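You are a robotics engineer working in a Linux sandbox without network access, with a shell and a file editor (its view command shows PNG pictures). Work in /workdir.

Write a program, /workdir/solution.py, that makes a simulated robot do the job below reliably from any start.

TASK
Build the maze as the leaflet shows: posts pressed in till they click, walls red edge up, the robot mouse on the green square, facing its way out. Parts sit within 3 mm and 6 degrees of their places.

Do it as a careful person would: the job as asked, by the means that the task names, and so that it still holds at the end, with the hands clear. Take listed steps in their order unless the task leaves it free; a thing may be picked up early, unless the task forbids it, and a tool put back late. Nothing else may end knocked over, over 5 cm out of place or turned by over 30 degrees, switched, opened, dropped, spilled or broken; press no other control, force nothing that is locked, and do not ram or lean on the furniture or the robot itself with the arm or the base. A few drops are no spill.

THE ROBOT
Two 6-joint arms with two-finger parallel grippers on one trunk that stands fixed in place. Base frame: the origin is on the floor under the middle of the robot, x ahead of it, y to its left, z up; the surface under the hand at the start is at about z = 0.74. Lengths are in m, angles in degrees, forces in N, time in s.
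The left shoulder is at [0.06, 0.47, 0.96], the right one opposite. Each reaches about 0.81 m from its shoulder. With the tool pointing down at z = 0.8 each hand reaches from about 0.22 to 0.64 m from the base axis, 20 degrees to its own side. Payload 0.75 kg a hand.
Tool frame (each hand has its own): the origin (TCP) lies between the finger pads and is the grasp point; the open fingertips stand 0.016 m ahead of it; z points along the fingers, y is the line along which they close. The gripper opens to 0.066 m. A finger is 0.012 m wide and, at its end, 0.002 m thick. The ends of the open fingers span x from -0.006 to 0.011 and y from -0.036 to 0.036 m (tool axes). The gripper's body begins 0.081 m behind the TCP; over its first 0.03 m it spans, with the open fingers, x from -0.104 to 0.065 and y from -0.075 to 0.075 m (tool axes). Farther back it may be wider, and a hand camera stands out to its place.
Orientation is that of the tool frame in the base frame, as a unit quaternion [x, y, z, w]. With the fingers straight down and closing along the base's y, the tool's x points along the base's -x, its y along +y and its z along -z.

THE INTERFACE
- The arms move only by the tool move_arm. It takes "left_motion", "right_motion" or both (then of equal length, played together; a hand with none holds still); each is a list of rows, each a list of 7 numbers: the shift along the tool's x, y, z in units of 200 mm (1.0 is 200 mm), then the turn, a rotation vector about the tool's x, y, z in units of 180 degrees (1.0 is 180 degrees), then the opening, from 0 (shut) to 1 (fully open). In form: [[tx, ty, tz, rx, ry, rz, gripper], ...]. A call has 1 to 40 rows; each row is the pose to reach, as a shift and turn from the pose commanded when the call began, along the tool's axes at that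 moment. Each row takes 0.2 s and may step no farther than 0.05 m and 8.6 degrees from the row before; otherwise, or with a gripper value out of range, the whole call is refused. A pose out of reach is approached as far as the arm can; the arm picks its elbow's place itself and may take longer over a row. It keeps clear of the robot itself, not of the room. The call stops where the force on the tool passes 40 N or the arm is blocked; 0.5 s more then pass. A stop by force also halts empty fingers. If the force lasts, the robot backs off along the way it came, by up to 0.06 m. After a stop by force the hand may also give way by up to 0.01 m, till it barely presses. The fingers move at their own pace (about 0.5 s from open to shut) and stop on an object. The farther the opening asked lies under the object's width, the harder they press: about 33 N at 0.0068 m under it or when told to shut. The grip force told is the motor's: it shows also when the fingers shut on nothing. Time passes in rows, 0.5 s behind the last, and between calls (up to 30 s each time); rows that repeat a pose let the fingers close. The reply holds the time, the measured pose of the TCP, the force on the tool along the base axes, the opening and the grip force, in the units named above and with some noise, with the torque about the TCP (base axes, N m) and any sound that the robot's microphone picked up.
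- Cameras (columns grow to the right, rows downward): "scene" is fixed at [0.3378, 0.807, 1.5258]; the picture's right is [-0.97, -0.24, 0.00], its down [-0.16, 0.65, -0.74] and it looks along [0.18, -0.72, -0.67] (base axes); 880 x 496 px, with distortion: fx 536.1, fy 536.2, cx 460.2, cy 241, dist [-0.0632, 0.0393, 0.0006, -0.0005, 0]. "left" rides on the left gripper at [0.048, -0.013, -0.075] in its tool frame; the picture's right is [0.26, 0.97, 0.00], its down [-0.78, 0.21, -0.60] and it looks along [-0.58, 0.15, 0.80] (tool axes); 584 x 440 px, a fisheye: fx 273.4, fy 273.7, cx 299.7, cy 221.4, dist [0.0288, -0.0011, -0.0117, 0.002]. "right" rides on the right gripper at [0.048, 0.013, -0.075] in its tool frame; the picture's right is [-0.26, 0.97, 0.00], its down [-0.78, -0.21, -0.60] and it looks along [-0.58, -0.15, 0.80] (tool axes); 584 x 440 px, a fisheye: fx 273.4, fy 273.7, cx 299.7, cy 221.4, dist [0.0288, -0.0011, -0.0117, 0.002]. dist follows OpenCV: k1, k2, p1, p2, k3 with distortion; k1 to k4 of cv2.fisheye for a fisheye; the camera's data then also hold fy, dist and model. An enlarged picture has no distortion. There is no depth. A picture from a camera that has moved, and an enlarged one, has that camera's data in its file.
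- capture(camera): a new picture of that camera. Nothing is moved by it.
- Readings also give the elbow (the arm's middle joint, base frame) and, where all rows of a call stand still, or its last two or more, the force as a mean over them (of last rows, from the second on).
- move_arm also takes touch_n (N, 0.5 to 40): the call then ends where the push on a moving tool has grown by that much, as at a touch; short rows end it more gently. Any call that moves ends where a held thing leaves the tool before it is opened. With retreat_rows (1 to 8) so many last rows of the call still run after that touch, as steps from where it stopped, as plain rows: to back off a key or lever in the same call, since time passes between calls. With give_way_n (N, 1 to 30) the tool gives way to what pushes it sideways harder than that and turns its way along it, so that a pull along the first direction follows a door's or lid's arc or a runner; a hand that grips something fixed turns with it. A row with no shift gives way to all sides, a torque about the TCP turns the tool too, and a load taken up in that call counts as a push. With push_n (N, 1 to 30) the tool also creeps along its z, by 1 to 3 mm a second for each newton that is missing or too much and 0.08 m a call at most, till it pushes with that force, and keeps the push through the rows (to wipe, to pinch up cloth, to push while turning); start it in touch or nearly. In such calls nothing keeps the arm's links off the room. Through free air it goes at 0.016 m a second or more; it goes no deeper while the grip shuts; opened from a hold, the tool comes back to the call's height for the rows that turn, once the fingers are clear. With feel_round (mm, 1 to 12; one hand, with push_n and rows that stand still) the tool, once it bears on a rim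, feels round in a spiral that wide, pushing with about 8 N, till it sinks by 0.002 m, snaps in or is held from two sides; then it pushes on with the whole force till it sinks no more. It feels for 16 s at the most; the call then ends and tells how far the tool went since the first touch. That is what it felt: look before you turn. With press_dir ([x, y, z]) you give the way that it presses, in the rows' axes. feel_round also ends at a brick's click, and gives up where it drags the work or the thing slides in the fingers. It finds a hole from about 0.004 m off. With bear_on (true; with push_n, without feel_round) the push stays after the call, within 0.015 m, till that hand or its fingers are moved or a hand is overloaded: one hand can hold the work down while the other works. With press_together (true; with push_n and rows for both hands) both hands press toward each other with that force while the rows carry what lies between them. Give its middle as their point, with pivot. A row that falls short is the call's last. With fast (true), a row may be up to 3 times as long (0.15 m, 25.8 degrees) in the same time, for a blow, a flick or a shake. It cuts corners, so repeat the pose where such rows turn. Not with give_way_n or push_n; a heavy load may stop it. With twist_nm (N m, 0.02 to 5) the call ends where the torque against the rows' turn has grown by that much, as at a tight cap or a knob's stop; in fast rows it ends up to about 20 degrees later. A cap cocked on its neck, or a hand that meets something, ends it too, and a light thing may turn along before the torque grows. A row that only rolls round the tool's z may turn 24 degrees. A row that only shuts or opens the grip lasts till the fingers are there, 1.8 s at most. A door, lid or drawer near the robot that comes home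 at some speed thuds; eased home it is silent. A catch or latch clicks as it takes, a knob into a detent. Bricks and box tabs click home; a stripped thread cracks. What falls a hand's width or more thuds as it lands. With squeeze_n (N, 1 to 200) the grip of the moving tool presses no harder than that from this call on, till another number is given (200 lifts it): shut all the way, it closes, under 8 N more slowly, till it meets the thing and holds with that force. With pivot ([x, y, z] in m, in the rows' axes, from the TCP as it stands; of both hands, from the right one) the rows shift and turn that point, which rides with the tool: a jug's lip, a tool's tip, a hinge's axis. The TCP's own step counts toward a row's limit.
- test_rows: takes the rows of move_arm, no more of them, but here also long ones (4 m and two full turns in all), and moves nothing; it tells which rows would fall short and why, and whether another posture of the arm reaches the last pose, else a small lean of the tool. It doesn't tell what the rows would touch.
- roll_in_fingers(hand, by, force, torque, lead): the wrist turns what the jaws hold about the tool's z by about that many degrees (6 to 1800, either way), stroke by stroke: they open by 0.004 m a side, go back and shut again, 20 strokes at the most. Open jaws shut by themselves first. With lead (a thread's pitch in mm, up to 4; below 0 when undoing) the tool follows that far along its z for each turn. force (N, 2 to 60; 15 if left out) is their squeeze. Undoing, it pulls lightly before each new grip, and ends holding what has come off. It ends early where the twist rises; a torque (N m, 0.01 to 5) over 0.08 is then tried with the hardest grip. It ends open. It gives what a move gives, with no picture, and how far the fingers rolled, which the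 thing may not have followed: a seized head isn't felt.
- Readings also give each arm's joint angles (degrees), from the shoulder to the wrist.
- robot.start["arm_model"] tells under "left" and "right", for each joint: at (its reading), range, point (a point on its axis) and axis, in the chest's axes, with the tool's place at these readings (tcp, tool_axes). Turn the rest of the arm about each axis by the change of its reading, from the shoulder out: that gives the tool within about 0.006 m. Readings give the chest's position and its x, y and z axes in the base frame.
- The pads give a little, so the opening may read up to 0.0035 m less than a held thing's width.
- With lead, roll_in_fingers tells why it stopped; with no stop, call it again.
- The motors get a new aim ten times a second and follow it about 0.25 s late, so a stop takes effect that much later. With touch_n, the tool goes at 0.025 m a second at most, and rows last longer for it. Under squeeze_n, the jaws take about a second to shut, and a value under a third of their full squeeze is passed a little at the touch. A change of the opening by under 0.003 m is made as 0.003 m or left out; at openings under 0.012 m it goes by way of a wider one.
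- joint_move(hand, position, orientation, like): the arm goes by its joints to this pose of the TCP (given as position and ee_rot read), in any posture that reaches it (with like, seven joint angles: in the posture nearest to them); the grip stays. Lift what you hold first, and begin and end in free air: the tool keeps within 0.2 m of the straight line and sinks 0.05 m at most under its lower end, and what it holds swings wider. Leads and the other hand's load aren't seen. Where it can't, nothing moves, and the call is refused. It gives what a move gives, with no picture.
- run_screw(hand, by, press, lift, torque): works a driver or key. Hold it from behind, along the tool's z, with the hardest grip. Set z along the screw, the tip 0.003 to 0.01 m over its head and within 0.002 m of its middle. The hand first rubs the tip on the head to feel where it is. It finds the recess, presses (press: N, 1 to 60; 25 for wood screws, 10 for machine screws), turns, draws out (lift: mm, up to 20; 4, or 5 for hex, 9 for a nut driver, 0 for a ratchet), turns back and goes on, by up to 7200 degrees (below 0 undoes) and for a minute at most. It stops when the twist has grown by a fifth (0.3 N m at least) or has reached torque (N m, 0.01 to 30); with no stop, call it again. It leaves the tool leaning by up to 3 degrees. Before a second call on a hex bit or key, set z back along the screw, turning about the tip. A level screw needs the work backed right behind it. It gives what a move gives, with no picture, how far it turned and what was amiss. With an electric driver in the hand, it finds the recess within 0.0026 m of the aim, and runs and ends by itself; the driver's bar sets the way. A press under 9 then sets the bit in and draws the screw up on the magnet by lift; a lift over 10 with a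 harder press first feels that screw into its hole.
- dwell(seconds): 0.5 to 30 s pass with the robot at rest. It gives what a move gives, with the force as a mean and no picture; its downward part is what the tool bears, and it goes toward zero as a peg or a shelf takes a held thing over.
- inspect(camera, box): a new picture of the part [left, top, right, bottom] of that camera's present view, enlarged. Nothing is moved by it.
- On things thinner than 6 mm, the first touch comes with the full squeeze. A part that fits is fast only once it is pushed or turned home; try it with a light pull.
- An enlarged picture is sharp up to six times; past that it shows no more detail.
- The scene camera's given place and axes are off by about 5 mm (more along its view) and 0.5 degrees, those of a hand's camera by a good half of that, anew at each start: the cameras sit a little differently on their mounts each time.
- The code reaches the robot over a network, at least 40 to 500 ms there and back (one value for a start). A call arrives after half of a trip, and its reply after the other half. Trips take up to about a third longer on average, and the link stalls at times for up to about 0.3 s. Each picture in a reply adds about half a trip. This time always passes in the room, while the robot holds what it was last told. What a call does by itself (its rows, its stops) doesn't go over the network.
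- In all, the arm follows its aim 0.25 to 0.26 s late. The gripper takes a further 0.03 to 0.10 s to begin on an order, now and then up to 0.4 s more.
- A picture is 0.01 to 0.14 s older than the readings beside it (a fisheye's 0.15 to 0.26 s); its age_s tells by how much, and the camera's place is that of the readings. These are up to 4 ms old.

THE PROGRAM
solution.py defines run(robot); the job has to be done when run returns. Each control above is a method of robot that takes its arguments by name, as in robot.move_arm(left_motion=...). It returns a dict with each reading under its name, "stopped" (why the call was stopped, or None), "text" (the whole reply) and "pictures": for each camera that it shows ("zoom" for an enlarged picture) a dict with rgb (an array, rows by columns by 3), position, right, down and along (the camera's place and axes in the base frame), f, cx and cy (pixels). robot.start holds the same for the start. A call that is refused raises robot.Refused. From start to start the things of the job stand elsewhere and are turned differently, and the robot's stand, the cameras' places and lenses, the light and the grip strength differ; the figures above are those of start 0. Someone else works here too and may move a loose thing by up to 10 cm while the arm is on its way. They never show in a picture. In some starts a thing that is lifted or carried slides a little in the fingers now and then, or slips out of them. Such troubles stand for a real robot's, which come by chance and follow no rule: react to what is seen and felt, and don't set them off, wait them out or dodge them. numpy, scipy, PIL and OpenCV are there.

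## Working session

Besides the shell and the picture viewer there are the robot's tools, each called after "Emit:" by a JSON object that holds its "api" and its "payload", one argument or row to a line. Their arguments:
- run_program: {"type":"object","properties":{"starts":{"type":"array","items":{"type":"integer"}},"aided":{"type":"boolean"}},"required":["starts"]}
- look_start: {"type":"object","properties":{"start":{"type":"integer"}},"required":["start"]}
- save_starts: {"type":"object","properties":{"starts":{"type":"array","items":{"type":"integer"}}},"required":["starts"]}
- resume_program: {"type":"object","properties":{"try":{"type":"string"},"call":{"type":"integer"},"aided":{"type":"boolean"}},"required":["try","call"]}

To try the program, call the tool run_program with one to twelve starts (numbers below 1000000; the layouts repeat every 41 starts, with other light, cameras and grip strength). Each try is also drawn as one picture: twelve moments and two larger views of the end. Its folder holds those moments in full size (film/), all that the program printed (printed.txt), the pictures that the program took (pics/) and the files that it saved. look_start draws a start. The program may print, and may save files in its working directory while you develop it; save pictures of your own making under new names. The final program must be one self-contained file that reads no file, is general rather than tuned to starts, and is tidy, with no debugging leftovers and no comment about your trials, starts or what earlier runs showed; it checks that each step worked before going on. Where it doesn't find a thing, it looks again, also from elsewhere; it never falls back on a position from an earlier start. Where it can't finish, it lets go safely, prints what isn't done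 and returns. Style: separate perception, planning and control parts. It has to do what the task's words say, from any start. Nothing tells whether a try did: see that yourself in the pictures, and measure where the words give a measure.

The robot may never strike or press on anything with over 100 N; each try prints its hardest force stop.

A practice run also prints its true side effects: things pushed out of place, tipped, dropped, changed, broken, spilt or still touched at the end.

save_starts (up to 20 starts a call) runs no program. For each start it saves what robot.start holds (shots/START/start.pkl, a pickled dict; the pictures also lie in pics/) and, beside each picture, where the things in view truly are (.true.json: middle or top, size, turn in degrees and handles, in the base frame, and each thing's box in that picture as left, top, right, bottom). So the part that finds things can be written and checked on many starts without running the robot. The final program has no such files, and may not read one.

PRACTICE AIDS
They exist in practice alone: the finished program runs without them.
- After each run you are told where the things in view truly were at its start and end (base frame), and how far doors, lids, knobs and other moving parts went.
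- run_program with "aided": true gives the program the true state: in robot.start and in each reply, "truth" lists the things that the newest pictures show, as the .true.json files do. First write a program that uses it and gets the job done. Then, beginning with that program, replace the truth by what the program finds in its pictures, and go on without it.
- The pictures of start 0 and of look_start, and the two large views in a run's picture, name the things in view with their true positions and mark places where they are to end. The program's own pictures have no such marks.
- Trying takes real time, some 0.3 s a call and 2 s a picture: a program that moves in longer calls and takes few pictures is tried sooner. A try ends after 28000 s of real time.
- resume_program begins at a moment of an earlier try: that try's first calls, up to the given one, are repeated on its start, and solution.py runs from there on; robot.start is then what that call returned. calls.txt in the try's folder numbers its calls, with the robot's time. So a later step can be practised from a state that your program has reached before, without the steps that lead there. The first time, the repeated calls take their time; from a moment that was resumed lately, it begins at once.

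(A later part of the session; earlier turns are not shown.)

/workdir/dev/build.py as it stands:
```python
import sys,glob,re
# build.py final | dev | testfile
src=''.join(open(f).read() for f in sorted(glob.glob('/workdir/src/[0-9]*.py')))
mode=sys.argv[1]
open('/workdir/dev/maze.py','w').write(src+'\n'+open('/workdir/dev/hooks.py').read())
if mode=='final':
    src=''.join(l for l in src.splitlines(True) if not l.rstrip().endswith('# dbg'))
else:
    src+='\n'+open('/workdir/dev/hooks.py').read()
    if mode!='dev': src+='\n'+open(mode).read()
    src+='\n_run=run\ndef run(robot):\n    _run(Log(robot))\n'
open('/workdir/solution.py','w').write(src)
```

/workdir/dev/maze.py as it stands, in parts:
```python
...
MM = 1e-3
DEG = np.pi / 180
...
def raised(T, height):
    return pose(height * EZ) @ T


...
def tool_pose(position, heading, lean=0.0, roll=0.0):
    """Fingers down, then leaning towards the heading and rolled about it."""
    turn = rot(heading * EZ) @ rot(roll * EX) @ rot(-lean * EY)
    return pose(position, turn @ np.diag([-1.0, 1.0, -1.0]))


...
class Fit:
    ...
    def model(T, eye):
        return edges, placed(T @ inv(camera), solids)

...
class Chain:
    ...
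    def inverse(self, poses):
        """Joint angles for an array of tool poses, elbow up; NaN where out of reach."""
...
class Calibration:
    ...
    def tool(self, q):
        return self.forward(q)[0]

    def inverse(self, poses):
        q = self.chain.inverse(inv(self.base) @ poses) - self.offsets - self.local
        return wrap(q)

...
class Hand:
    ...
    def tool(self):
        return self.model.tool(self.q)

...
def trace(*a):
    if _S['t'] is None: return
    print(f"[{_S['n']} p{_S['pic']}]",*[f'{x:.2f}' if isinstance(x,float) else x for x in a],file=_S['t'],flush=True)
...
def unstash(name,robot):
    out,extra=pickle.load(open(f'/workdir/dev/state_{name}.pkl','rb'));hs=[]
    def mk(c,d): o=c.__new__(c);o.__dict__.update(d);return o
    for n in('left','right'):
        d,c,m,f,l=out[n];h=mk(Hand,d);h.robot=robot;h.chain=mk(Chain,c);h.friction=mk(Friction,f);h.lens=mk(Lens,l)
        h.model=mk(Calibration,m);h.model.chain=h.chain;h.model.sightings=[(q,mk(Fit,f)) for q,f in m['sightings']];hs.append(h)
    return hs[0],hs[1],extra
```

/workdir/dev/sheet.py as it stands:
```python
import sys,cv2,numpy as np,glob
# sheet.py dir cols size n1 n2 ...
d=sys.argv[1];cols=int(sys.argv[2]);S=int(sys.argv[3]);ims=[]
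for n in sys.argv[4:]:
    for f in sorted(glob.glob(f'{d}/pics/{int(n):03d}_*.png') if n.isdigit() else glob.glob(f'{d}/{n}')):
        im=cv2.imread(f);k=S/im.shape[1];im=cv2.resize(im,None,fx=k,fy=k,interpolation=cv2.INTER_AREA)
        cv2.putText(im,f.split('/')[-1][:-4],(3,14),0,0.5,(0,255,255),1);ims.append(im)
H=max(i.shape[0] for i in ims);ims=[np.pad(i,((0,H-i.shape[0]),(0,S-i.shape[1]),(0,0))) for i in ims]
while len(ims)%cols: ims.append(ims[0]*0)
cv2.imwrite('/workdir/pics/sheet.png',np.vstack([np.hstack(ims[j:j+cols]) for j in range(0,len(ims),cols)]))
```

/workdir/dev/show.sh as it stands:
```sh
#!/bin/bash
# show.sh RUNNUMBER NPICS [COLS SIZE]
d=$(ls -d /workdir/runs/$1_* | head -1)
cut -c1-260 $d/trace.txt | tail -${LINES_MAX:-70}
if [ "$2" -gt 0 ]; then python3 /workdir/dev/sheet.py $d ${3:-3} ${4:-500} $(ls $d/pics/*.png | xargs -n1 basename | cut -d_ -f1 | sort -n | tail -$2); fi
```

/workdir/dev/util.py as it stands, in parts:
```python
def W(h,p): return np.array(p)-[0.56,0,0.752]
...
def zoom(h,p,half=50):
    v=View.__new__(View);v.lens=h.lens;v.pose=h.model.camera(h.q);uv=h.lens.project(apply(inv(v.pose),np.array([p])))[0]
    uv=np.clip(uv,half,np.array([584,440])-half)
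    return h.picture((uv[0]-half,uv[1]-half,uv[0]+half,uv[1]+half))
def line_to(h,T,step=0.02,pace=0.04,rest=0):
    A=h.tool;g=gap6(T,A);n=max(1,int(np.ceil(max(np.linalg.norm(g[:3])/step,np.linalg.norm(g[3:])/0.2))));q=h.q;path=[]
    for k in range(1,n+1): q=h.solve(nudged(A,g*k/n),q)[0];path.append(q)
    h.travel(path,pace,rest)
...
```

View /workdir/pics/sheet.png

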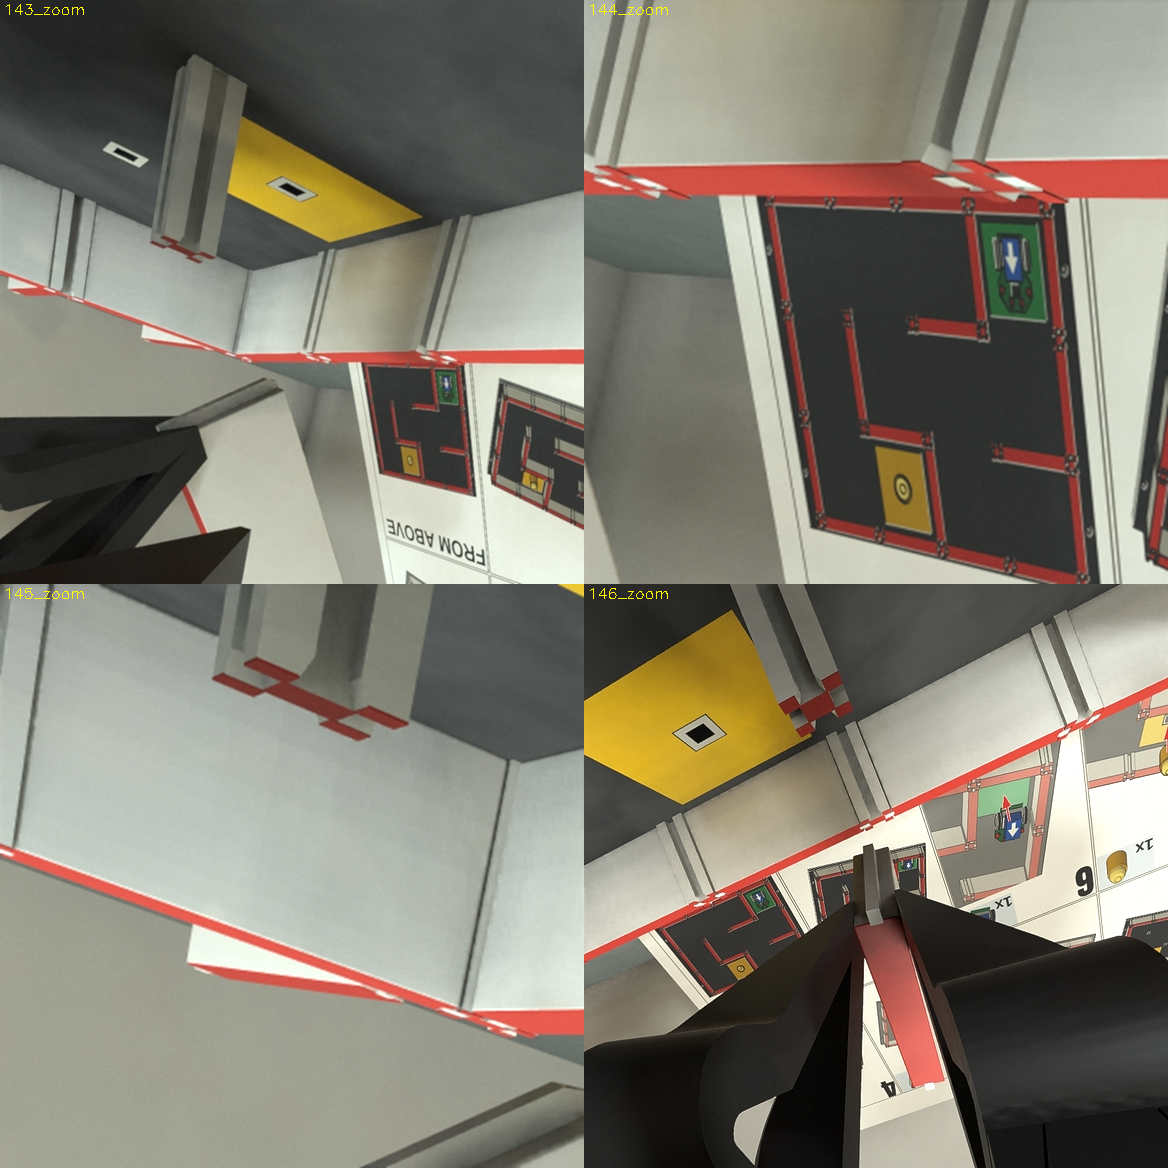

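```bash
cd /workdir; cat dev/common.py dev/util.py > dev/e9.py; cat >> dev/e9.py <<'EOF'
def run(robot):
    L,R,truth=unstash('cal0',robot)
    def shot(h,p,hd,ln,half,dist=0.2,ang=15):
        T=tool_pose((0,0,0),hd*DEG,ln*DEG);d=T[:3,:3]@np.array([-np.sin(ang*DEG),0,np.cos(ang*DEG)])
        T[:3,3]=p-dist*d-(T@h.model.mount)[:3,3];q=h.model.inverse(T[None])[0];trace(q/DEG,T[:3,3]/MM)
        up=T.copy();up[2,3]=0.17;line_to(h,raised(h.tool,0.17-h.tool[2,3]));line_to(h,up);line_to(h,T,rest=4);zoom(h,p,half)
    shot(R,W(R,[0.344,-0.26,0.757]),0,55,80)
    zoom(R,W(R,[0.338,-0.22,0.745]),25)
    B=W(L,[0.645,0.265,0.772]);M=W(L,[0.603,0.413,0.756])
    shot(L,B,-10,55,50,0.22);shot(L,B,-60,40,50,0.22)
    shot(L,M,0,-10,55);shot(L,M,40,55,55,0.22);shot(L,M,-50,55,55,0.22);shot(L,M,-10,35,55)
EOF
python3 dev/build.py dev/e9.py
```

```text
(no output)
```

Emit:
{"api": "resume_program", "payload": {
  "try": "runs/019_start0",
  "call": 64
}}

```text
start 0: the program crashed; ended at 74 s after 3 calls; force stops 0; side effects: none; picture: runs/031_start0/film.png
truly, at the start (base frame, m): maze wall middle [0.344, -0.26, 0.76], turned -89.0 degrees; maze wall middle [0.395, -0.229, 0.76], turned -70.0 degrees; maze wall middle [0.472, -0.284, 0.76], turned -82.0 degrees; maze wall middle [0.537, -0.32, 0.76], turned -111.0 degrees; maze wall middle [0.61, -0.316, 0.76], turned -99.0 degrees; maze wall middle [0.704, -0.334, 0.76], turned -105.0 degrees; goal beacon middle [0.645, 0.265, 0.77], turned 90.0 degrees; robot mouse middle [0.603, 0.413, 0.756], turned -50.0 degrees; maze post middle [0.455, 0.325, 0.768], turned -90.0 degrees; maze post middle [0.505, 0.325, 0.768], turned -90.0 degrees; maze post middle [0.555, 0.325, 0.768], turned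 -90.0 degrees; maze post middle [0.455, 0.275, 0.768], turned -90.0 degrees; maze post middle [0.505, 0.275, 0.768], turned -90.0 degrees; maze post middle [0.555, 0.275, 0.768], turned -90.0 degrees
truly, at the end (base frame, m): maze wall middle [0.344, -0.26, 0.76], turned -89.0 degrees; maze wall middle [0.395, -0.229, 0.76], turned -70.0 degrees; maze wall middle [0.472, -0.284, 0.76], turned -82.0 degrees; maze wall middle [0.537, -0.32, 0.76], turned -111.0 degrees; maze wall middle [0.61, -0.316, 0.76], turned -99.0 degrees; maze wall middle [0.704, -0.334, 0.76], turned -105.0 degrees; goal beacon middle [0.645, 0.265, 0.77], turned 90.0 degrees; robot mouse middle [0.603, 0.413, 0.756], turned -50.0 degrees; maze post middle [0.455, 0.325, 0.768], turned -90.0 degrees; maze post middle [0.505, 0.325, 0.768], turned -90.0 degrees; maze post middle [0.555, 0.325, 0.768], turned -90.0 degrees; maze post middle [0.455, 0.275, 0.768], turned -90.0 degrees; maze post middle [0.505, 0.275, 0.768], turned -90.0 degrees; maze post middle [0.555, 0.275, 0.768], turned -90.0 degrees
Traceback (most recent call last):
  File "solution.py", line 898, in run
    _run(Log(robot))
    ~~~~^^^^^^^^^^^^
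  File "solution.py", line 890, in run
    shot(R,W(R,[0.344,-0.26,0.757]),0,55,80)
    ~~~~^^^^^^^^^^^^^^^^^^^^^^^^^^^^^^^^^^^^
  File "solution.py", line 889, in shot
    up=T.copy();up[2,3]=0.17;line_to(h,raised(h.tool,0.17-h.tool[2,3]));line_to(h,up);line_to(h,T,rest=4);zoom(h,p,half)
                                                                                      ~~~~~~~^^^^^^^^^^^^
  File "solution.py", line 829, in line_to
    h.travel(path,pace,rest)
    ~~~~~~~~^^^^^^^^^^^^^^^^
  File "solution.py", line 686, in travel
    self.play(aims, pace, rest)
    ~~~~~~~~~^^^^^^^^^^^^^^^^^^
  File "solution.py", line 676, in play
    raise Trouble(f"the {self.name} arm was held up: {reply['stopped']} {reply['text'][-500:]}")
<run_path>.Trouble: the right arm was held up: None t_wrist_torque: [-0.08, -0.08, -0.06]
right_grip_width: 0.066
right_finger_force: 0.1
right_joint angles: [81.9, 10.1, 0.0, 152.5, -85.8, 54.0, 158.1]
right_elbow: [0.0759, -0.3601, 1.2449]
right hand out of reach, approached as far as the arm can: row 5 (row 5: the arm would meet the robot's body; short by 0.021 m and 1.0 degrees)
right joints allow a turn about the tool's z of: [10.0, 0.0]
chest position: [0.0001, -0.0001, 0.9601]
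chest axes: [[1.0, 0.0, 0.0], [0.0, 1.0, 0.0], [0.0, 0.0, 1.0]]
```

```bash
cd /workdir; dev/show.sh 031 8 4 480
```

```text
[0 p0] [ 82.24  15.94 152.33 -89.71  54.01 165.3 ] [-308.55 -272.1    70.86]
[3 p0] TEXT move_arm None ["right hand out of reach, approached as far as the arm can: row 5 (row 5: the arm would meet the robot's body; short by 0.021 m and 1.0 degrees)"]ls: cannot access '/workdir/runs/031_start0/pics/*.png': No such file or directory
basename: missing operand
Try 'basename --help' for more information.
Traceback (most recent call last):
  File "/workdir/dev/sheet.py", line 8, in <module>
    H=max(i.shape[0] for i in ims);ims=[np.pad(i,((0,H-i.shape[0]),(0,S-i.shape[1]),(0,0))) for i in ims]
ValueError: max() iterable argument is empty
```

View /workdir/pics/sheet.png

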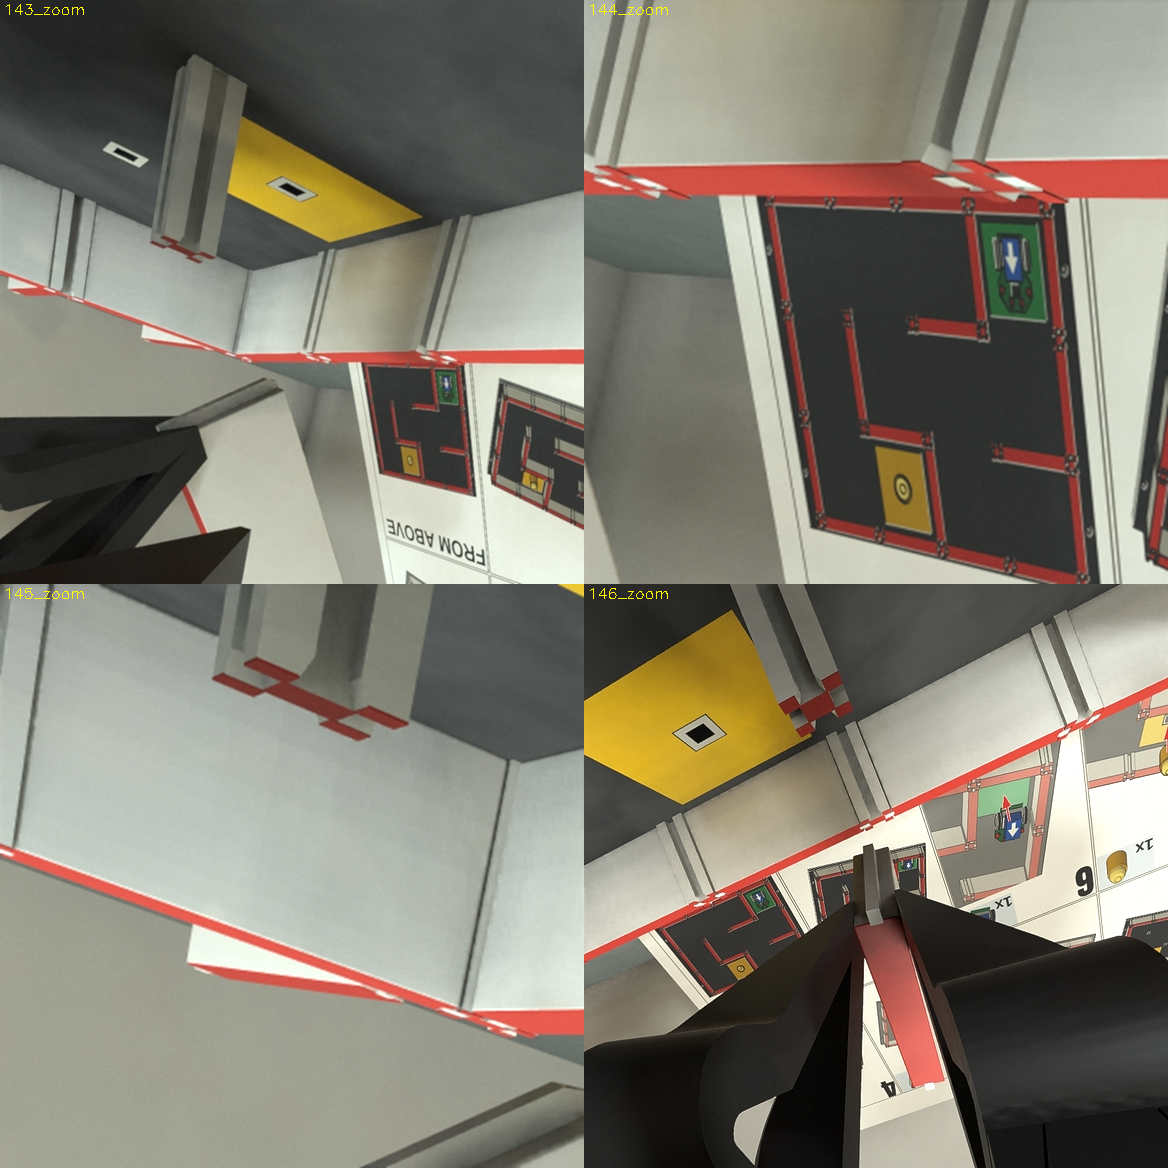

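```bash
cd /workdir && ls -la . src dev | head -100 && wc -l src/*.py dev/*.py
```

```text
.:
total 72
drwxr-xr-x  8 agent agent  4096 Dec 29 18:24 .
drwxr-xr-x 22 root  root   4096 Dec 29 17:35 ..
drwxr-xr-x  3 agent agent  4096 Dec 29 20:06 dev
drwxr-xr-x  2 agent agent  4096 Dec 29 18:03 pics
drwxr-xr-x 43 agent agent  4096 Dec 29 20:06 runs
drwxr-xr-x 22 agent agent  4096 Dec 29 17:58 shots
-rw-r--r--  1 agent agent 40231 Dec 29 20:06 solution.py
drwxr-xr-x  2 agent agent  4096 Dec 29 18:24 src
drwxr-xr-x  3 agent agent  4096 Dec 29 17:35 start0

dev:
total 7980
drwxr-xr-x 3 agent agent    4096 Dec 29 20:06 .
drwxr-xr-x 8 agent agent    4096 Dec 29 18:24 ..
drwxr-xr-x 2 agent agent    4096 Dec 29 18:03 __pycache__
-rw-r--r-- 1 agent agent     353 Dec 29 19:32 a2.py
-rw-r--r-- 1 agent agent     978 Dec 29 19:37 a3.py
-rw-r--r-- 1 agent agent     397 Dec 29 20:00 a4.py
-rw-r--r-- 1 agent agent     552 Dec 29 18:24 build.py
-rw-r--r-- 1 agent agent 7861490 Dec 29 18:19 cal.pkl
-rw-r--r-- 1 agent agent    1588 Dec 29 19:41 common.py
-rw-r--r-- 1 agent agent    2309 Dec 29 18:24 e1.py
-rw-r--r-- 1 agent agent     975 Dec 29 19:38 e2.py
-rw-r--r-- 1 agent agent    1918 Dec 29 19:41 e3.py
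-rw-r--r-- 1 agent agent    6475 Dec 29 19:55 e4.py
-rw-r--r-- 1 agent agent    3519 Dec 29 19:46 e5.py
-rw-r--r-- 1 agent agent    6131 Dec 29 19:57 e6.py
-rw-r--r-- 1 agent agent    6104 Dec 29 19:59 e7.py
-rw-r--r-- 1 agent agent    7450 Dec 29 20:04 e8.py
-rw-r--r-- 1 agent agent    6746 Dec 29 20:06 e9.py
-rw-r--r-- 1 agent agent    3992 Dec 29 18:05 eng.py
-rw-r--r-- 1 agent agent    3115 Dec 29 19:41 hooks.py
-rw-r--r-- 1 agent agent    3059 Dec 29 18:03 kit.py
-rw-r--r-- 1 agent agent     677 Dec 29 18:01 leaf.py
-rw-r--r-- 1 agent agent   33437 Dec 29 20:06 maze.py
-rw-r--r-- 1 agent agent     677 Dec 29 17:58 mont.py
-rw-r--r-- 1 agent agent    2248 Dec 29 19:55 ov.py
-rw-r--r-- 1 agent agent     702 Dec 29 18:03 sheet.py
-rwxr-xr-x 1 agent agent     295 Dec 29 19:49 show.sh
-rw-r--r-- 1 agent agent   19584 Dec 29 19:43 state_cal0.pkl
-rw-r--r-- 1 agent agent   19611 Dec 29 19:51 state_post0.pkl
-rw-r--r-- 1 agent agent   19540 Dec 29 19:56 state_post1.pkl
-rw-r--r-- 1 agent agent   20054 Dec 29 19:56 state_post2.pkl
-rw-r--r-- 1 agent agent   21307 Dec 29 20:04 state_wall0.pkl
-rw-r--r-- 1 agent agent    1336 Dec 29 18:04 t1.py
-rw-r--r-- 1 agent agent    1783 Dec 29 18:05 t2.py
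-rw-r--r-- 1 agent agent     343 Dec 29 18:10 t3.py
-rw-r--r-- 1 agent agent    1179 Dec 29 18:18 t4.py
-rw-r--r-- 1 agent agent    1599 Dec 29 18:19 t5.py
-rw-r--r-- 1 agent agent    2118 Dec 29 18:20 t6.py
-rw-r--r-- 1 agent agent     438 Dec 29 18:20 t7.py
-rw-r--r-- 1 agent agent    2581 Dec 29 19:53 t8.py
-rw-r--r-- 1 agent agent    4442 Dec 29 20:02 util.py

src:
total 48
drwxr-xr-x 2 agent agent 4096 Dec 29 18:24 .
drwxr-xr-x 8 agent agent 4096 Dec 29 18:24 ..
-rw-r--r-- 1 agent agent 3094 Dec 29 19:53 00_head.py
-rw-r--r-- 1 agent agent 4621 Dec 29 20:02 10_kit.py
-rw-r--r-- 1 agent agent 8980 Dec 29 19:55 20_vision.py
-rw-r--r-- 1 agent agent 6439 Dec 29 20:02 30_arm.py
-rw-r--r-- 1 agent agent 7187 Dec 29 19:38 50_control.py
   126 src/00_head.py
   108 src/10_kit.py
   192 src/20_vision.py
   141 src/30_arm.py
   153 src/50_control.py
     7 dev/a2.py
    16 dev/a3.py
     9 dev/a4.py
    12 dev/build.py
    26 dev/common.py
    38 dev/e1.py
    14 dev/e2.py
    35 dev/e3.py
   116 dev/e4.py
    67 dev/e5.py
   103 dev/e6.py
   104 dev/e7.py
   125 dev/e8.py
   111 dev/e9.py
    71 dev/eng.py
    61 dev/hooks.py
    64 dev/kit.py
    12 dev/leaf.py
   782 dev/maze.py
    11 dev/mont.py
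    35 dev/ov.py
    10 dev/sheet.py
    17 dev/t1.py
    27 dev/t2.py
     9 dev/t3.py
    21 dev/t4.py
    33 dev/t5.py
    35 dev/t6.py
     8 dev/t7.py
    36 dev/t8.py
    74 dev/util.py
  2809 total
```

```bash
cd /workdir && cat src/00_head.py src/10_kit.py
```

```text
"""Build the practice maze: posts, walls, goal beacon and robot mouse.

All poses are 4 x 4 matrices in the board frame: its origin lies in the middle
of the maze floor, x points from the green square's row to the gold square's
row, y towards the green square's side and z up.  Lengths are in metres.
"""
import itertools

import cv2
import numpy as np
from scipy.spatial import ConvexHull
from scipy.spatial.transform import Rotation

MM = 1e-3
DEG = np.pi / 180
EX, EY, EZ = np.eye(3)


class Trouble(Exception):
    """A step did not work."""


# ----------------------------------------------------------------------------
# Geometry
# ----------------------------------------------------------------------------

def rot(vector):
    return cv2.Rodrigues(np.asarray(vector, float))[0]


def rotvec(matrix):
    return Rotation.from_matrix(matrix).as_rotvec()


def pose(position=(0, 0, 0), rotation=None):
    T = np.eye(4)
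    T[:3, 3] = position
    if rotation is not None:
        T[:3, :3] = rotation
    return T


def upright(position, yaw=0.0):
    return pose(position, rot(yaw * EZ))


def inv(T):
    return pose(-T[:3, :3].T @ T[:3, 3], T[:3, :3].T)


def apply(T, points):
    return np.asarray(points) @ T[:3, :3].T + T[:3, 3]


def exp6(x):
    return pose(x[:3], rot(x[3:]))


def log6(T):
    return np.r_[T[:3, 3], rotvec(T[:3, :3])]


def gap6(goal, T):
    """Shift and turn (about T's origin, in outer axes) that take T to goal."""
    return np.r_[goal[:3, 3] - T[:3, 3], rotvec(goal[:3, :3] @ T[:3, :3].T)]


def nudged(T, x):
    return pose(T[:3, 3] + x[:3], rot(x[3:]) @ T[:3, :3])


def raised(T, height):
    return pose(height * EZ) @ T


def unit(v):
    return v / (np.linalg.norm(v, axis=-1, keepdims=True) + 1e-12)


def yaw_of(T):
    return np.arctan2(T[1, 0], T[0, 0])


def tilt_of(T):
    return np.arccos(np.clip(T[2, 2], -1, 1))


def wrap(angle, period=2 * np.pi):
    return (angle + period / 2) % period - period / 2


def orthonormal(columns):
    u, _, v = np.linalg.svd(np.array(columns, float).T)
    return u @ v


def tool_pose(position, heading, lean=0.0, roll=0.0):
    """Fingers down, then leaning towards the heading and rolled about it."""
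    turn = rot(heading * EZ) @ rot(roll * EX) @ rot(-lean * EY)
    return pose(position, turn @ np.diag([-1.0, 1.0, -1.0]))


class Solid:
    """A convex body, as the hull of its corners."""

    def __init__(self, corners, planes=None):
        self.corners = np.array(corners, float)
        if planes is None:
            planes = np.unique(np.round(ConvexHull(self.corners).equations, 7), axis=0)
        self.planes = planes

    def at(self, T):
        return Solid(apply(T, self.corners), self.planes @ inv(T))

    def heights(self, points):
        """How far each point lies outside each face's plane."""
        return points @ self.planes[:, :3].T + self.planes[:, 3]


def box(xs, ys, zs):
    """A solid from its spans in millimetres."""
    return Solid(np.array(list(itertools.product(xs, ys, zs))) * MM)


def placed(T, solids):
    return [solid.at(T) for solid in solids]


# ----------------------------------------------------------------------------
# The kit and its leaflet
# ----------------------------------------------------------------------------

PITCH = 90 * MM
HEIGHT = 40 * MM
TABLE = -12 * MM
PEG = 9 * MM

# Grid points are (column, row) as in the leaflet's view from above.
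POST_HOLES = [(i, j) for i in (1, 2, 3) for j in (1, 2)]
GREEN_CELL = (0.5, 0.5)
GOLD_CELL = (2.5, 2.5)

RED, GREEN = (1, -1, 0), (-1, 1, 0)
ANY = (0, 0, 0)
WHITE, GOLD, BLUE = (0, 0.3, 0.7), (0.5, 0.5, -1), (-1, 0, 1)


def grid(column, row, z=0.0):
    return np.array([(row - 1.5) * PITCH, (2 - column) * PITCH, z])


def wall_place(a, b):
    return upright((grid(*a) + grid(*b)) / 2, 0 if a[0] == b[0] else 90 * DEG)


def line(a, b, inward, colour, count):
    """Edge samples, one a row: point, direction, way into the face, colour."""
    a, b = np.array(a, float), np.array(b, float)
    points = a + np.outer((np.arange(count) + 0.5) / count, b - a)
    return np.hstack([points, np.tile(np.r_[unit(b - a), inward, colour], (count, 1))])


def rectangle(centre, hx, hy, colour, nx, ny, side=1):
    c, rows = np.array(centre, float), []
    for s in (-1, 1):
        rows.append(line(c + [-0.85 * hx, s * hy, 0], c + [0.85 * hx, s * hy, 0], -s * side * EY, colour, nx))
        rows.append(line(c + [s * hx, -0.85 * hy, 0], c + [s * hx, 0.85 * hy, 0], -s * side * EX, colour, ny))
    return np.vstack(rows)


def moved(T, edges):
    R = T[:3, :3].T
    return np.hstack([apply(T, edges[:, :3]), edges[:, 3:6] @ R, edges[:, 6:9] @ R, edges[:, 9:]])


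def post_top(count):
    ribs = [rectangle((a * 5.1 * MM, b * 5.1 * MM, HEIGHT), 1.9 * MM, 1.9 * MM, RED, count, count)
            for a in (-1, 1) for b in (-1, 1)]
    return np.vstack(ribs + [rectangle((0, 0, HEIGHT), 3.3 * MM, 3.3 * MM, RED, count, count)])


def crease(a, b, count):
    """Samples of an edge without a known colour, between points in millimetres."""
    return line(np.array(a) * MM, np.array(b) * MM, 0 * EX, ANY, count)


def repeated(rows, times):
    """The edges and their copies, turned evenly about the vertical."""
    return np.vstack([moved(upright((0, 0, 0), 2 * np.pi * k / times), np.vstack(rows)) for k in range(times)])


def socket(centre):
    c = centre + 0.1 * MM * EZ
    return np.vstack([rectangle(c, 6.6 * MM, 6.6 * MM, WHITE, 4, 4),
                      rectangle(c, 3.6 * MM, 3.6 * MM, WHITE, 3, 3, side=-1)])


RIM_POSTS = [(i, j) for i in range(5) for j in range(4) if (i, j) not in POST_HOLES]
RIM_WALLS = ([((i, j), (i, j + 1)) for i in (0, 4) for j in range(3)]
             + [((i, j), (i + 1, j)) for j in (0, 3) for i in range(4)])


def board_edges():
    rows = [socket(grid(*hole)) for hole in POST_HOLES + [GOLD_CELL]]
    rows += [moved(pose(grid(*point)), post_top(1)) for point in RIM_POSTS]
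    for ends in RIM_WALLS:
        T = wall_place(*ends)
        rows.append(moved(T, rectangle((0, 0, HEIGHT), 40 * MM, 5.9 * MM, RED, 12, 0)))
        s = -np.sign(T[:3, 1] @ T[:3, 3])
        rows.append(moved(T, line((-34 * MM, s * 6 * MM, 0), (34 * MM, s * 6 * MM, 0), EZ, WHITE, 8)))
    for cell, colour in ((GREEN_CELL, GREEN), (GOLD_CELL, GOLD)):
        rows.append(rectangle(grid(*cell, 0.1 * MM), 33 * MM, 33 * MM, colour, 12, 12))
    return np.vstack(rows)


BOARD_EDGES = board_edges()
RIM_SOLIDS = ([box((x - 6, x + 6), (-186, 186), (0, 40)) for x in (-135, 135)]
              + [box((-141, 141), (y - 6, y + 6), (0, 40)) for y in (-180, 180)])

PEG_EDGES = repeated([crease((3.45, 3.45, -7), (3.45, 3.45, 0), 5), crease((3.45, -3, -7.5), (3.45, 3, -7.5), 4),
                      crease((2.45, -2, -9), (2.45, 2, -9), 3)], 4)
PEG_SOLID = Solid(np.vstack([box((-3.45, 3.45), (-3.45, 3.45), (-7.5, 0)).corners,
                             box((-2.45, 2.45), (-2.45, 2.45), (-9, 0)).corners]))
POST_EDGES = np.vstack([post_top(3), PEG_EDGES, repeated(
    [crease((7, 7, 1), (7, 7, 39), 20)]
    + [crease((7, y, 1), (7, y, 37), 10) for y in (-2.1, 2.1)]
    + [crease((7, y * 2.6, 0), (7, y * 6.6, 0), 4) for y in (-1, 1)], 4)])
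POST_SOLIDS = ([box((a * 2.1, a * 7), (b * 2.1, b * 7), (0, 38)) for a in (-1, 1) for b in (-1, 1)]
               + [box((-3.45, 3.45), (-3.45, 3.45), (0, 40)), PEG_SOLID])
WALL_EDGES = np.vstack([rectangle((0, 0, HEIGHT), 37.5 * MM, 5.9 * MM, RED, 20, 5), repeated(
    [crease((-35, 6, 0), (35, 6, 0), 16)]
    + [crease((x, 6, 3), (x, 6, 39), 8) for x in (-37.5, 37.5)]
    + [crease((41, y, 3), (41, y, 39), 6) for y in (-1.6, 1.6)], 2)])
WALL_SOLIDS = [box((-37.5, 37.5), (-6, 6), (0, 40)), box((-41, 41), (-1.6, 1.6), (0, 40))]
```

```bash
cd /workdir && cat src/20_vision.py
```

```text
# ----------------------------------------------------------------------------
# Perception
# ----------------------------------------------------------------------------

class Lens:
    """Projection of a camera: pinhole, with radial distortion, or fisheye."""

    def __init__(self, picture):
        self.focal = np.array([picture["f"], picture.get("fy", picture["f"])])
        self.centre = np.array([picture["cx"], picture["cy"]])
        self.model = picture.get("model")
        self.dist = picture.get("dist")

    def project(self, points):
        k = self.dist
        if self.model == "fisheye":
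            r = np.hypot(points[:, 0], points[:, 1]) + 1e-12
            t = np.arctan2(r, points[:, 2])
            bent = t * np.polyval([k[3], k[2], k[1], k[0], 1], np.minimum(t * t, 2.0))
            return self.centre + self.focal * points[:, :2] * (bent / r)[:, None]
        xy = points[:, :2] / np.maximum(points[:, 2:], 1e-4)
        if self.model:
            xy = xy * np.polyval([k[4], k[1], k[0], 1], np.minimum((xy ** 2).sum(1), 1.5))[:, None]
        return self.centre + self.focal * xy


class View:
    """A picture together with the pose of the camera that took it."""

    def __init__(self, picture):
        self.lens = Lens(picture)
        self.image = picture["rgb"].astype(np.float32)
        axes = orthonormal([picture["right"], picture["down"], picture["along"]])
        self.told = pose(picture["position"], axes)
        self.pose = self.told
        self.blinds = []

    def pixels(self, points):
        """Where the points lie in the picture, and whether they are in it."""
        local = apply(inv(self.pose), points)
        uv = self.lens.project(local)
        size = np.array(self.image.shape[1::-1])
        inside = (local[:, 2] > 0.01) & (uv > 3).all(1) & (uv < size - 4).all(1)
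        if self.lens.model == "fisheye":
            inside &= np.linalg.norm(uv - self.lens.centre, axis=1) < 1.03 * self.lens.focal[0]
        return uv, inside

    def sample(self, uv):
        """Colours at a two-dimensional array of pixel positions."""
        uv = np.clip(uv, -10, 5000).astype(np.float32)
        return cv2.remap(self.image, uv[..., 0], uv[..., 1], cv2.INTER_LINEAR, borderMode=cv2.BORDER_REPLICATE)

    def plan(self, centre, half, step):
        """The picture laid on a level plane: colours, points and validity."""
        xs, ys = (np.arange(-h, h, step) for h in half)
        points = np.stack(np.meshgrid(xs, ys, [0.0], indexing="ij"), -1)[:, :, 0] + centre
        uv, inside = self.pixels(points.reshape(-1, 3))
        inside = inside.reshape(points.shape[:2])
        return self.sample(uv.reshape(*inside.shape, 2)) * inside[..., None], points, inside


def colour_mask(rgb, colour):
    r, g, b = np.moveaxis(rgb, -1, 0)
    if colour == RED:
        return (r - g > 40) & (g < 0.62 * r) & (g - b < 0.45 * (r - g))
    if colour == GREEN:
        return (g - r > 20) & (r < 0.75 * g) & (g > b)
    if colour == BLUE:
        return (b - r > 35) & (r < 0.65 * b) & (b > g)
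    return (g - b > 55) & (b < 0.6 * g) & (r > 0.9 * g) & (g > 0.62 * r)


def hidden(points, eye, solids):
    """Which points lie behind one of the solids, seen from the eye."""
    result = np.zeros(len(points), bool)
    length = np.linalg.norm(eye - points, axis=1)
    for solid in solids:
        near = solid.heights(points) + 0.05 * MM
        rate = solid.heights(eye) + 0.05 * MM - near
        crossing = -near / np.where(np.abs(rate) < 1e-12, 1e-12, rate)
        enter = np.where(rate < 0, crossing, 0).max(1)
        leave = np.where(rate >= 0, crossing, 1).min(1)
        result |= (leave - np.maximum(enter, 0)) * length > 0.2 * MM
    return result


def find_edges(view, edges, solids, reach):
    """Search across each visible edge sample for the step of its colour.

    Returns the samples' indices, the places and normals of the steps found,
    and how many samples were in sight.
    """
    uv, usable = view.pixels(edges[:, :3])
    index = np.flatnonzero(usable)
    index = index[~hidden(edges[index, :3], view.pose[:3, 3], list(solids) + view.blinds)]
    if not len(index):
        return index, np.zeros((0, 2)), np.zeros((0, 2)), 0
    e, uv = edges[index], uv[index]
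    along = unit(view.pixels(e[:, :3] + 1e-4 * e[:, 3:6])[0] - uv)
    inward = view.pixels(e[:, :3] + 1e-4 * e[:, 6:9])[0] - uv
    normal = along[:, ::-1] * [-1, 1]
    normal[(normal * inward).sum(1) < 0] *= -1
    steps = np.arange(-reach - 3, reach + 4)
    across = uv[:, None] + steps[:, None] * normal[:, None]
    profile = sum(view.sample(across + s * along[:, None]) for s in (-1.2, 0, 1.2)) / 3
    slope = 0.7 * (profile[:, 3:-1] - profile[:, 1:-3]) + 0.3 * (profile[:, 4:] - profile[:, :-4])
    slope = np.where(e[:, 9:].any(1)[:, None], np.einsum("nkc,nc->nk", slope, e[:, 9:]), np.linalg.norm(slope, axis=2))
    before, here, after = slope[:, :-2], slope[:, 1:-1], slope[:, 2:]
    steps = steps[3:-3]
    score = here * ((here >= before) & (here > after)) * (1 - 0.5 * (steps / reach) ** 2)
    n, j = np.arange(len(e)), score.argmax(1)
    a, b, c = before[n, j], here[n, j], after[n, j]
    found = (score[n, j] > 0) & (b > 14)
    offset = steps[j] + 0.5 * (a - c) / np.minimum(a - 2 * b + c, -1e-6)
    return index[found], (uv + offset[:, None] * normal)[found], normal[found], len(e)


def edge_equations(view, points, places, normals, pivot):
    """Pixel misfits, and their change as the points shift and turn about pivot."""
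    uv = view.pixels(points)[0]
    slope = np.stack([((view.pixels(points + 1e-5 * d)[0] - uv) * normals).sum(1) for d in np.eye(3)], 1) / 1e-5
    return ((uv - places) * normals).sum(1), np.hstack([slope, np.cross(points - pivot, slope)])


class Fit:
    """A pose from edges, with the number of samples that agree and were in sight."""

    def __init__(self, T, agree, seen, information):
        self.pose, self.agree, self.seen, self.information = T, agree, seen, information
        self.share = agree / max(seen, 1)


def fit_edges(views, start, model, spread, reaches):
    """Fit the pose of a thing to its edges in the views.

    model(T, eye) gives the thing's edges in its own frame and the solids that
    may hide them; spread is the doubt about start, as shift and turn.
    """
    T, prior = start, np.diag(1 / np.asarray(spread, float) ** 2)
    for reach in reaches:
        matches, seen = [], 0
        for view in views:
            edges, solids = model(T, view.pose[:3, 3])
            index, places, normals, count = find_edges(view, moved(T, edges), solids, reach)
            matches.append((view, edges[index, :3], places, normals))
            seen += count
        for step in range(5):
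            parts = [edge_equations(view, apply(T, points), places, normals, T[:3, 3])
                     for view, points, places, normals in matches]
            misfit, J = (np.concatenate(column) for column in zip(*parts))
            scale = max(0.9, 0.5 * reach * 0.8 ** step)
            weight = 1 / (scale ** 2 * (1 + (misfit / scale) ** 2) ** 2)
            information = J.T @ (J * weight[:, None])
            T = nudged(T, -np.linalg.solve(information + prior, J.T @ (weight * misfit) + prior @ gap6(T, start)))
    return Fit(T, int((np.abs(misfit) < 1.3).sum()), seen, information)


def register(views, solids, shift, turn, reaches):
    """Fit the pose of the camera that took the views to the board's edges."""
    camera = views[0].pose
    edges = moved(inv(camera), BOARD_EDGES)

    def model(T, eye):
        return edges, placed(T @ inv(camera), solids)

    fit = fit_edges(views, camera, model, [shift] * 3 + [turn] * 3, reaches)
    fit.pose = camera @ inv(fit.pose) @ camera
    return fit


def guess_board(view, table_height):
    """Rough poses of the board in the view's frame, from its colours, best first."""
    step = 5 * MM
    centre = view.pose[:3, 3] * [1, 1, 0] + (table_height - TABLE) * EZ
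    layers = []
    for colour, z, weight in ((RED, HEIGHT, 2.0), (GREEN, 0, 1.0), (GOLD, 0, 1.0)):
        rgb, points, _ = view.plan(centre + z * EZ, (0.8, 0.8), step)
        mask = cv2.GaussianBlur(colour_mask(rgb, colour).astype(np.float32), (0, 0), 2.0)
        layers.append((mask, BOARD_EDGES[(BOARD_EDGES[:, 9:] == colour).all(1), :3], weight))
    guesses, half = [], 50
    for yaw in np.arange(-180, 180, 5) * DEG:
        score = 0
        for mask, outline, weight in layers:
            template = np.zeros((2 * half + 1,) * 2, np.float32)
            cells = np.round(apply(upright((0, 0, 0), yaw), outline)[:, :2] / step).astype(int) + half
            np.add.at(template, tuple(cells.T), weight / len(cells))
            score = score + cv2.matchTemplate(mask, template, cv2.TM_CCORR)
        i, j = np.unravel_index(score.argmax(), score.shape)
        guesses.append((score[i, j], upright(points[i + half, j + half], yaw)))
    return [T for _, T in sorted(guesses, key=lambda guess: -guess[0])[:3]]
```

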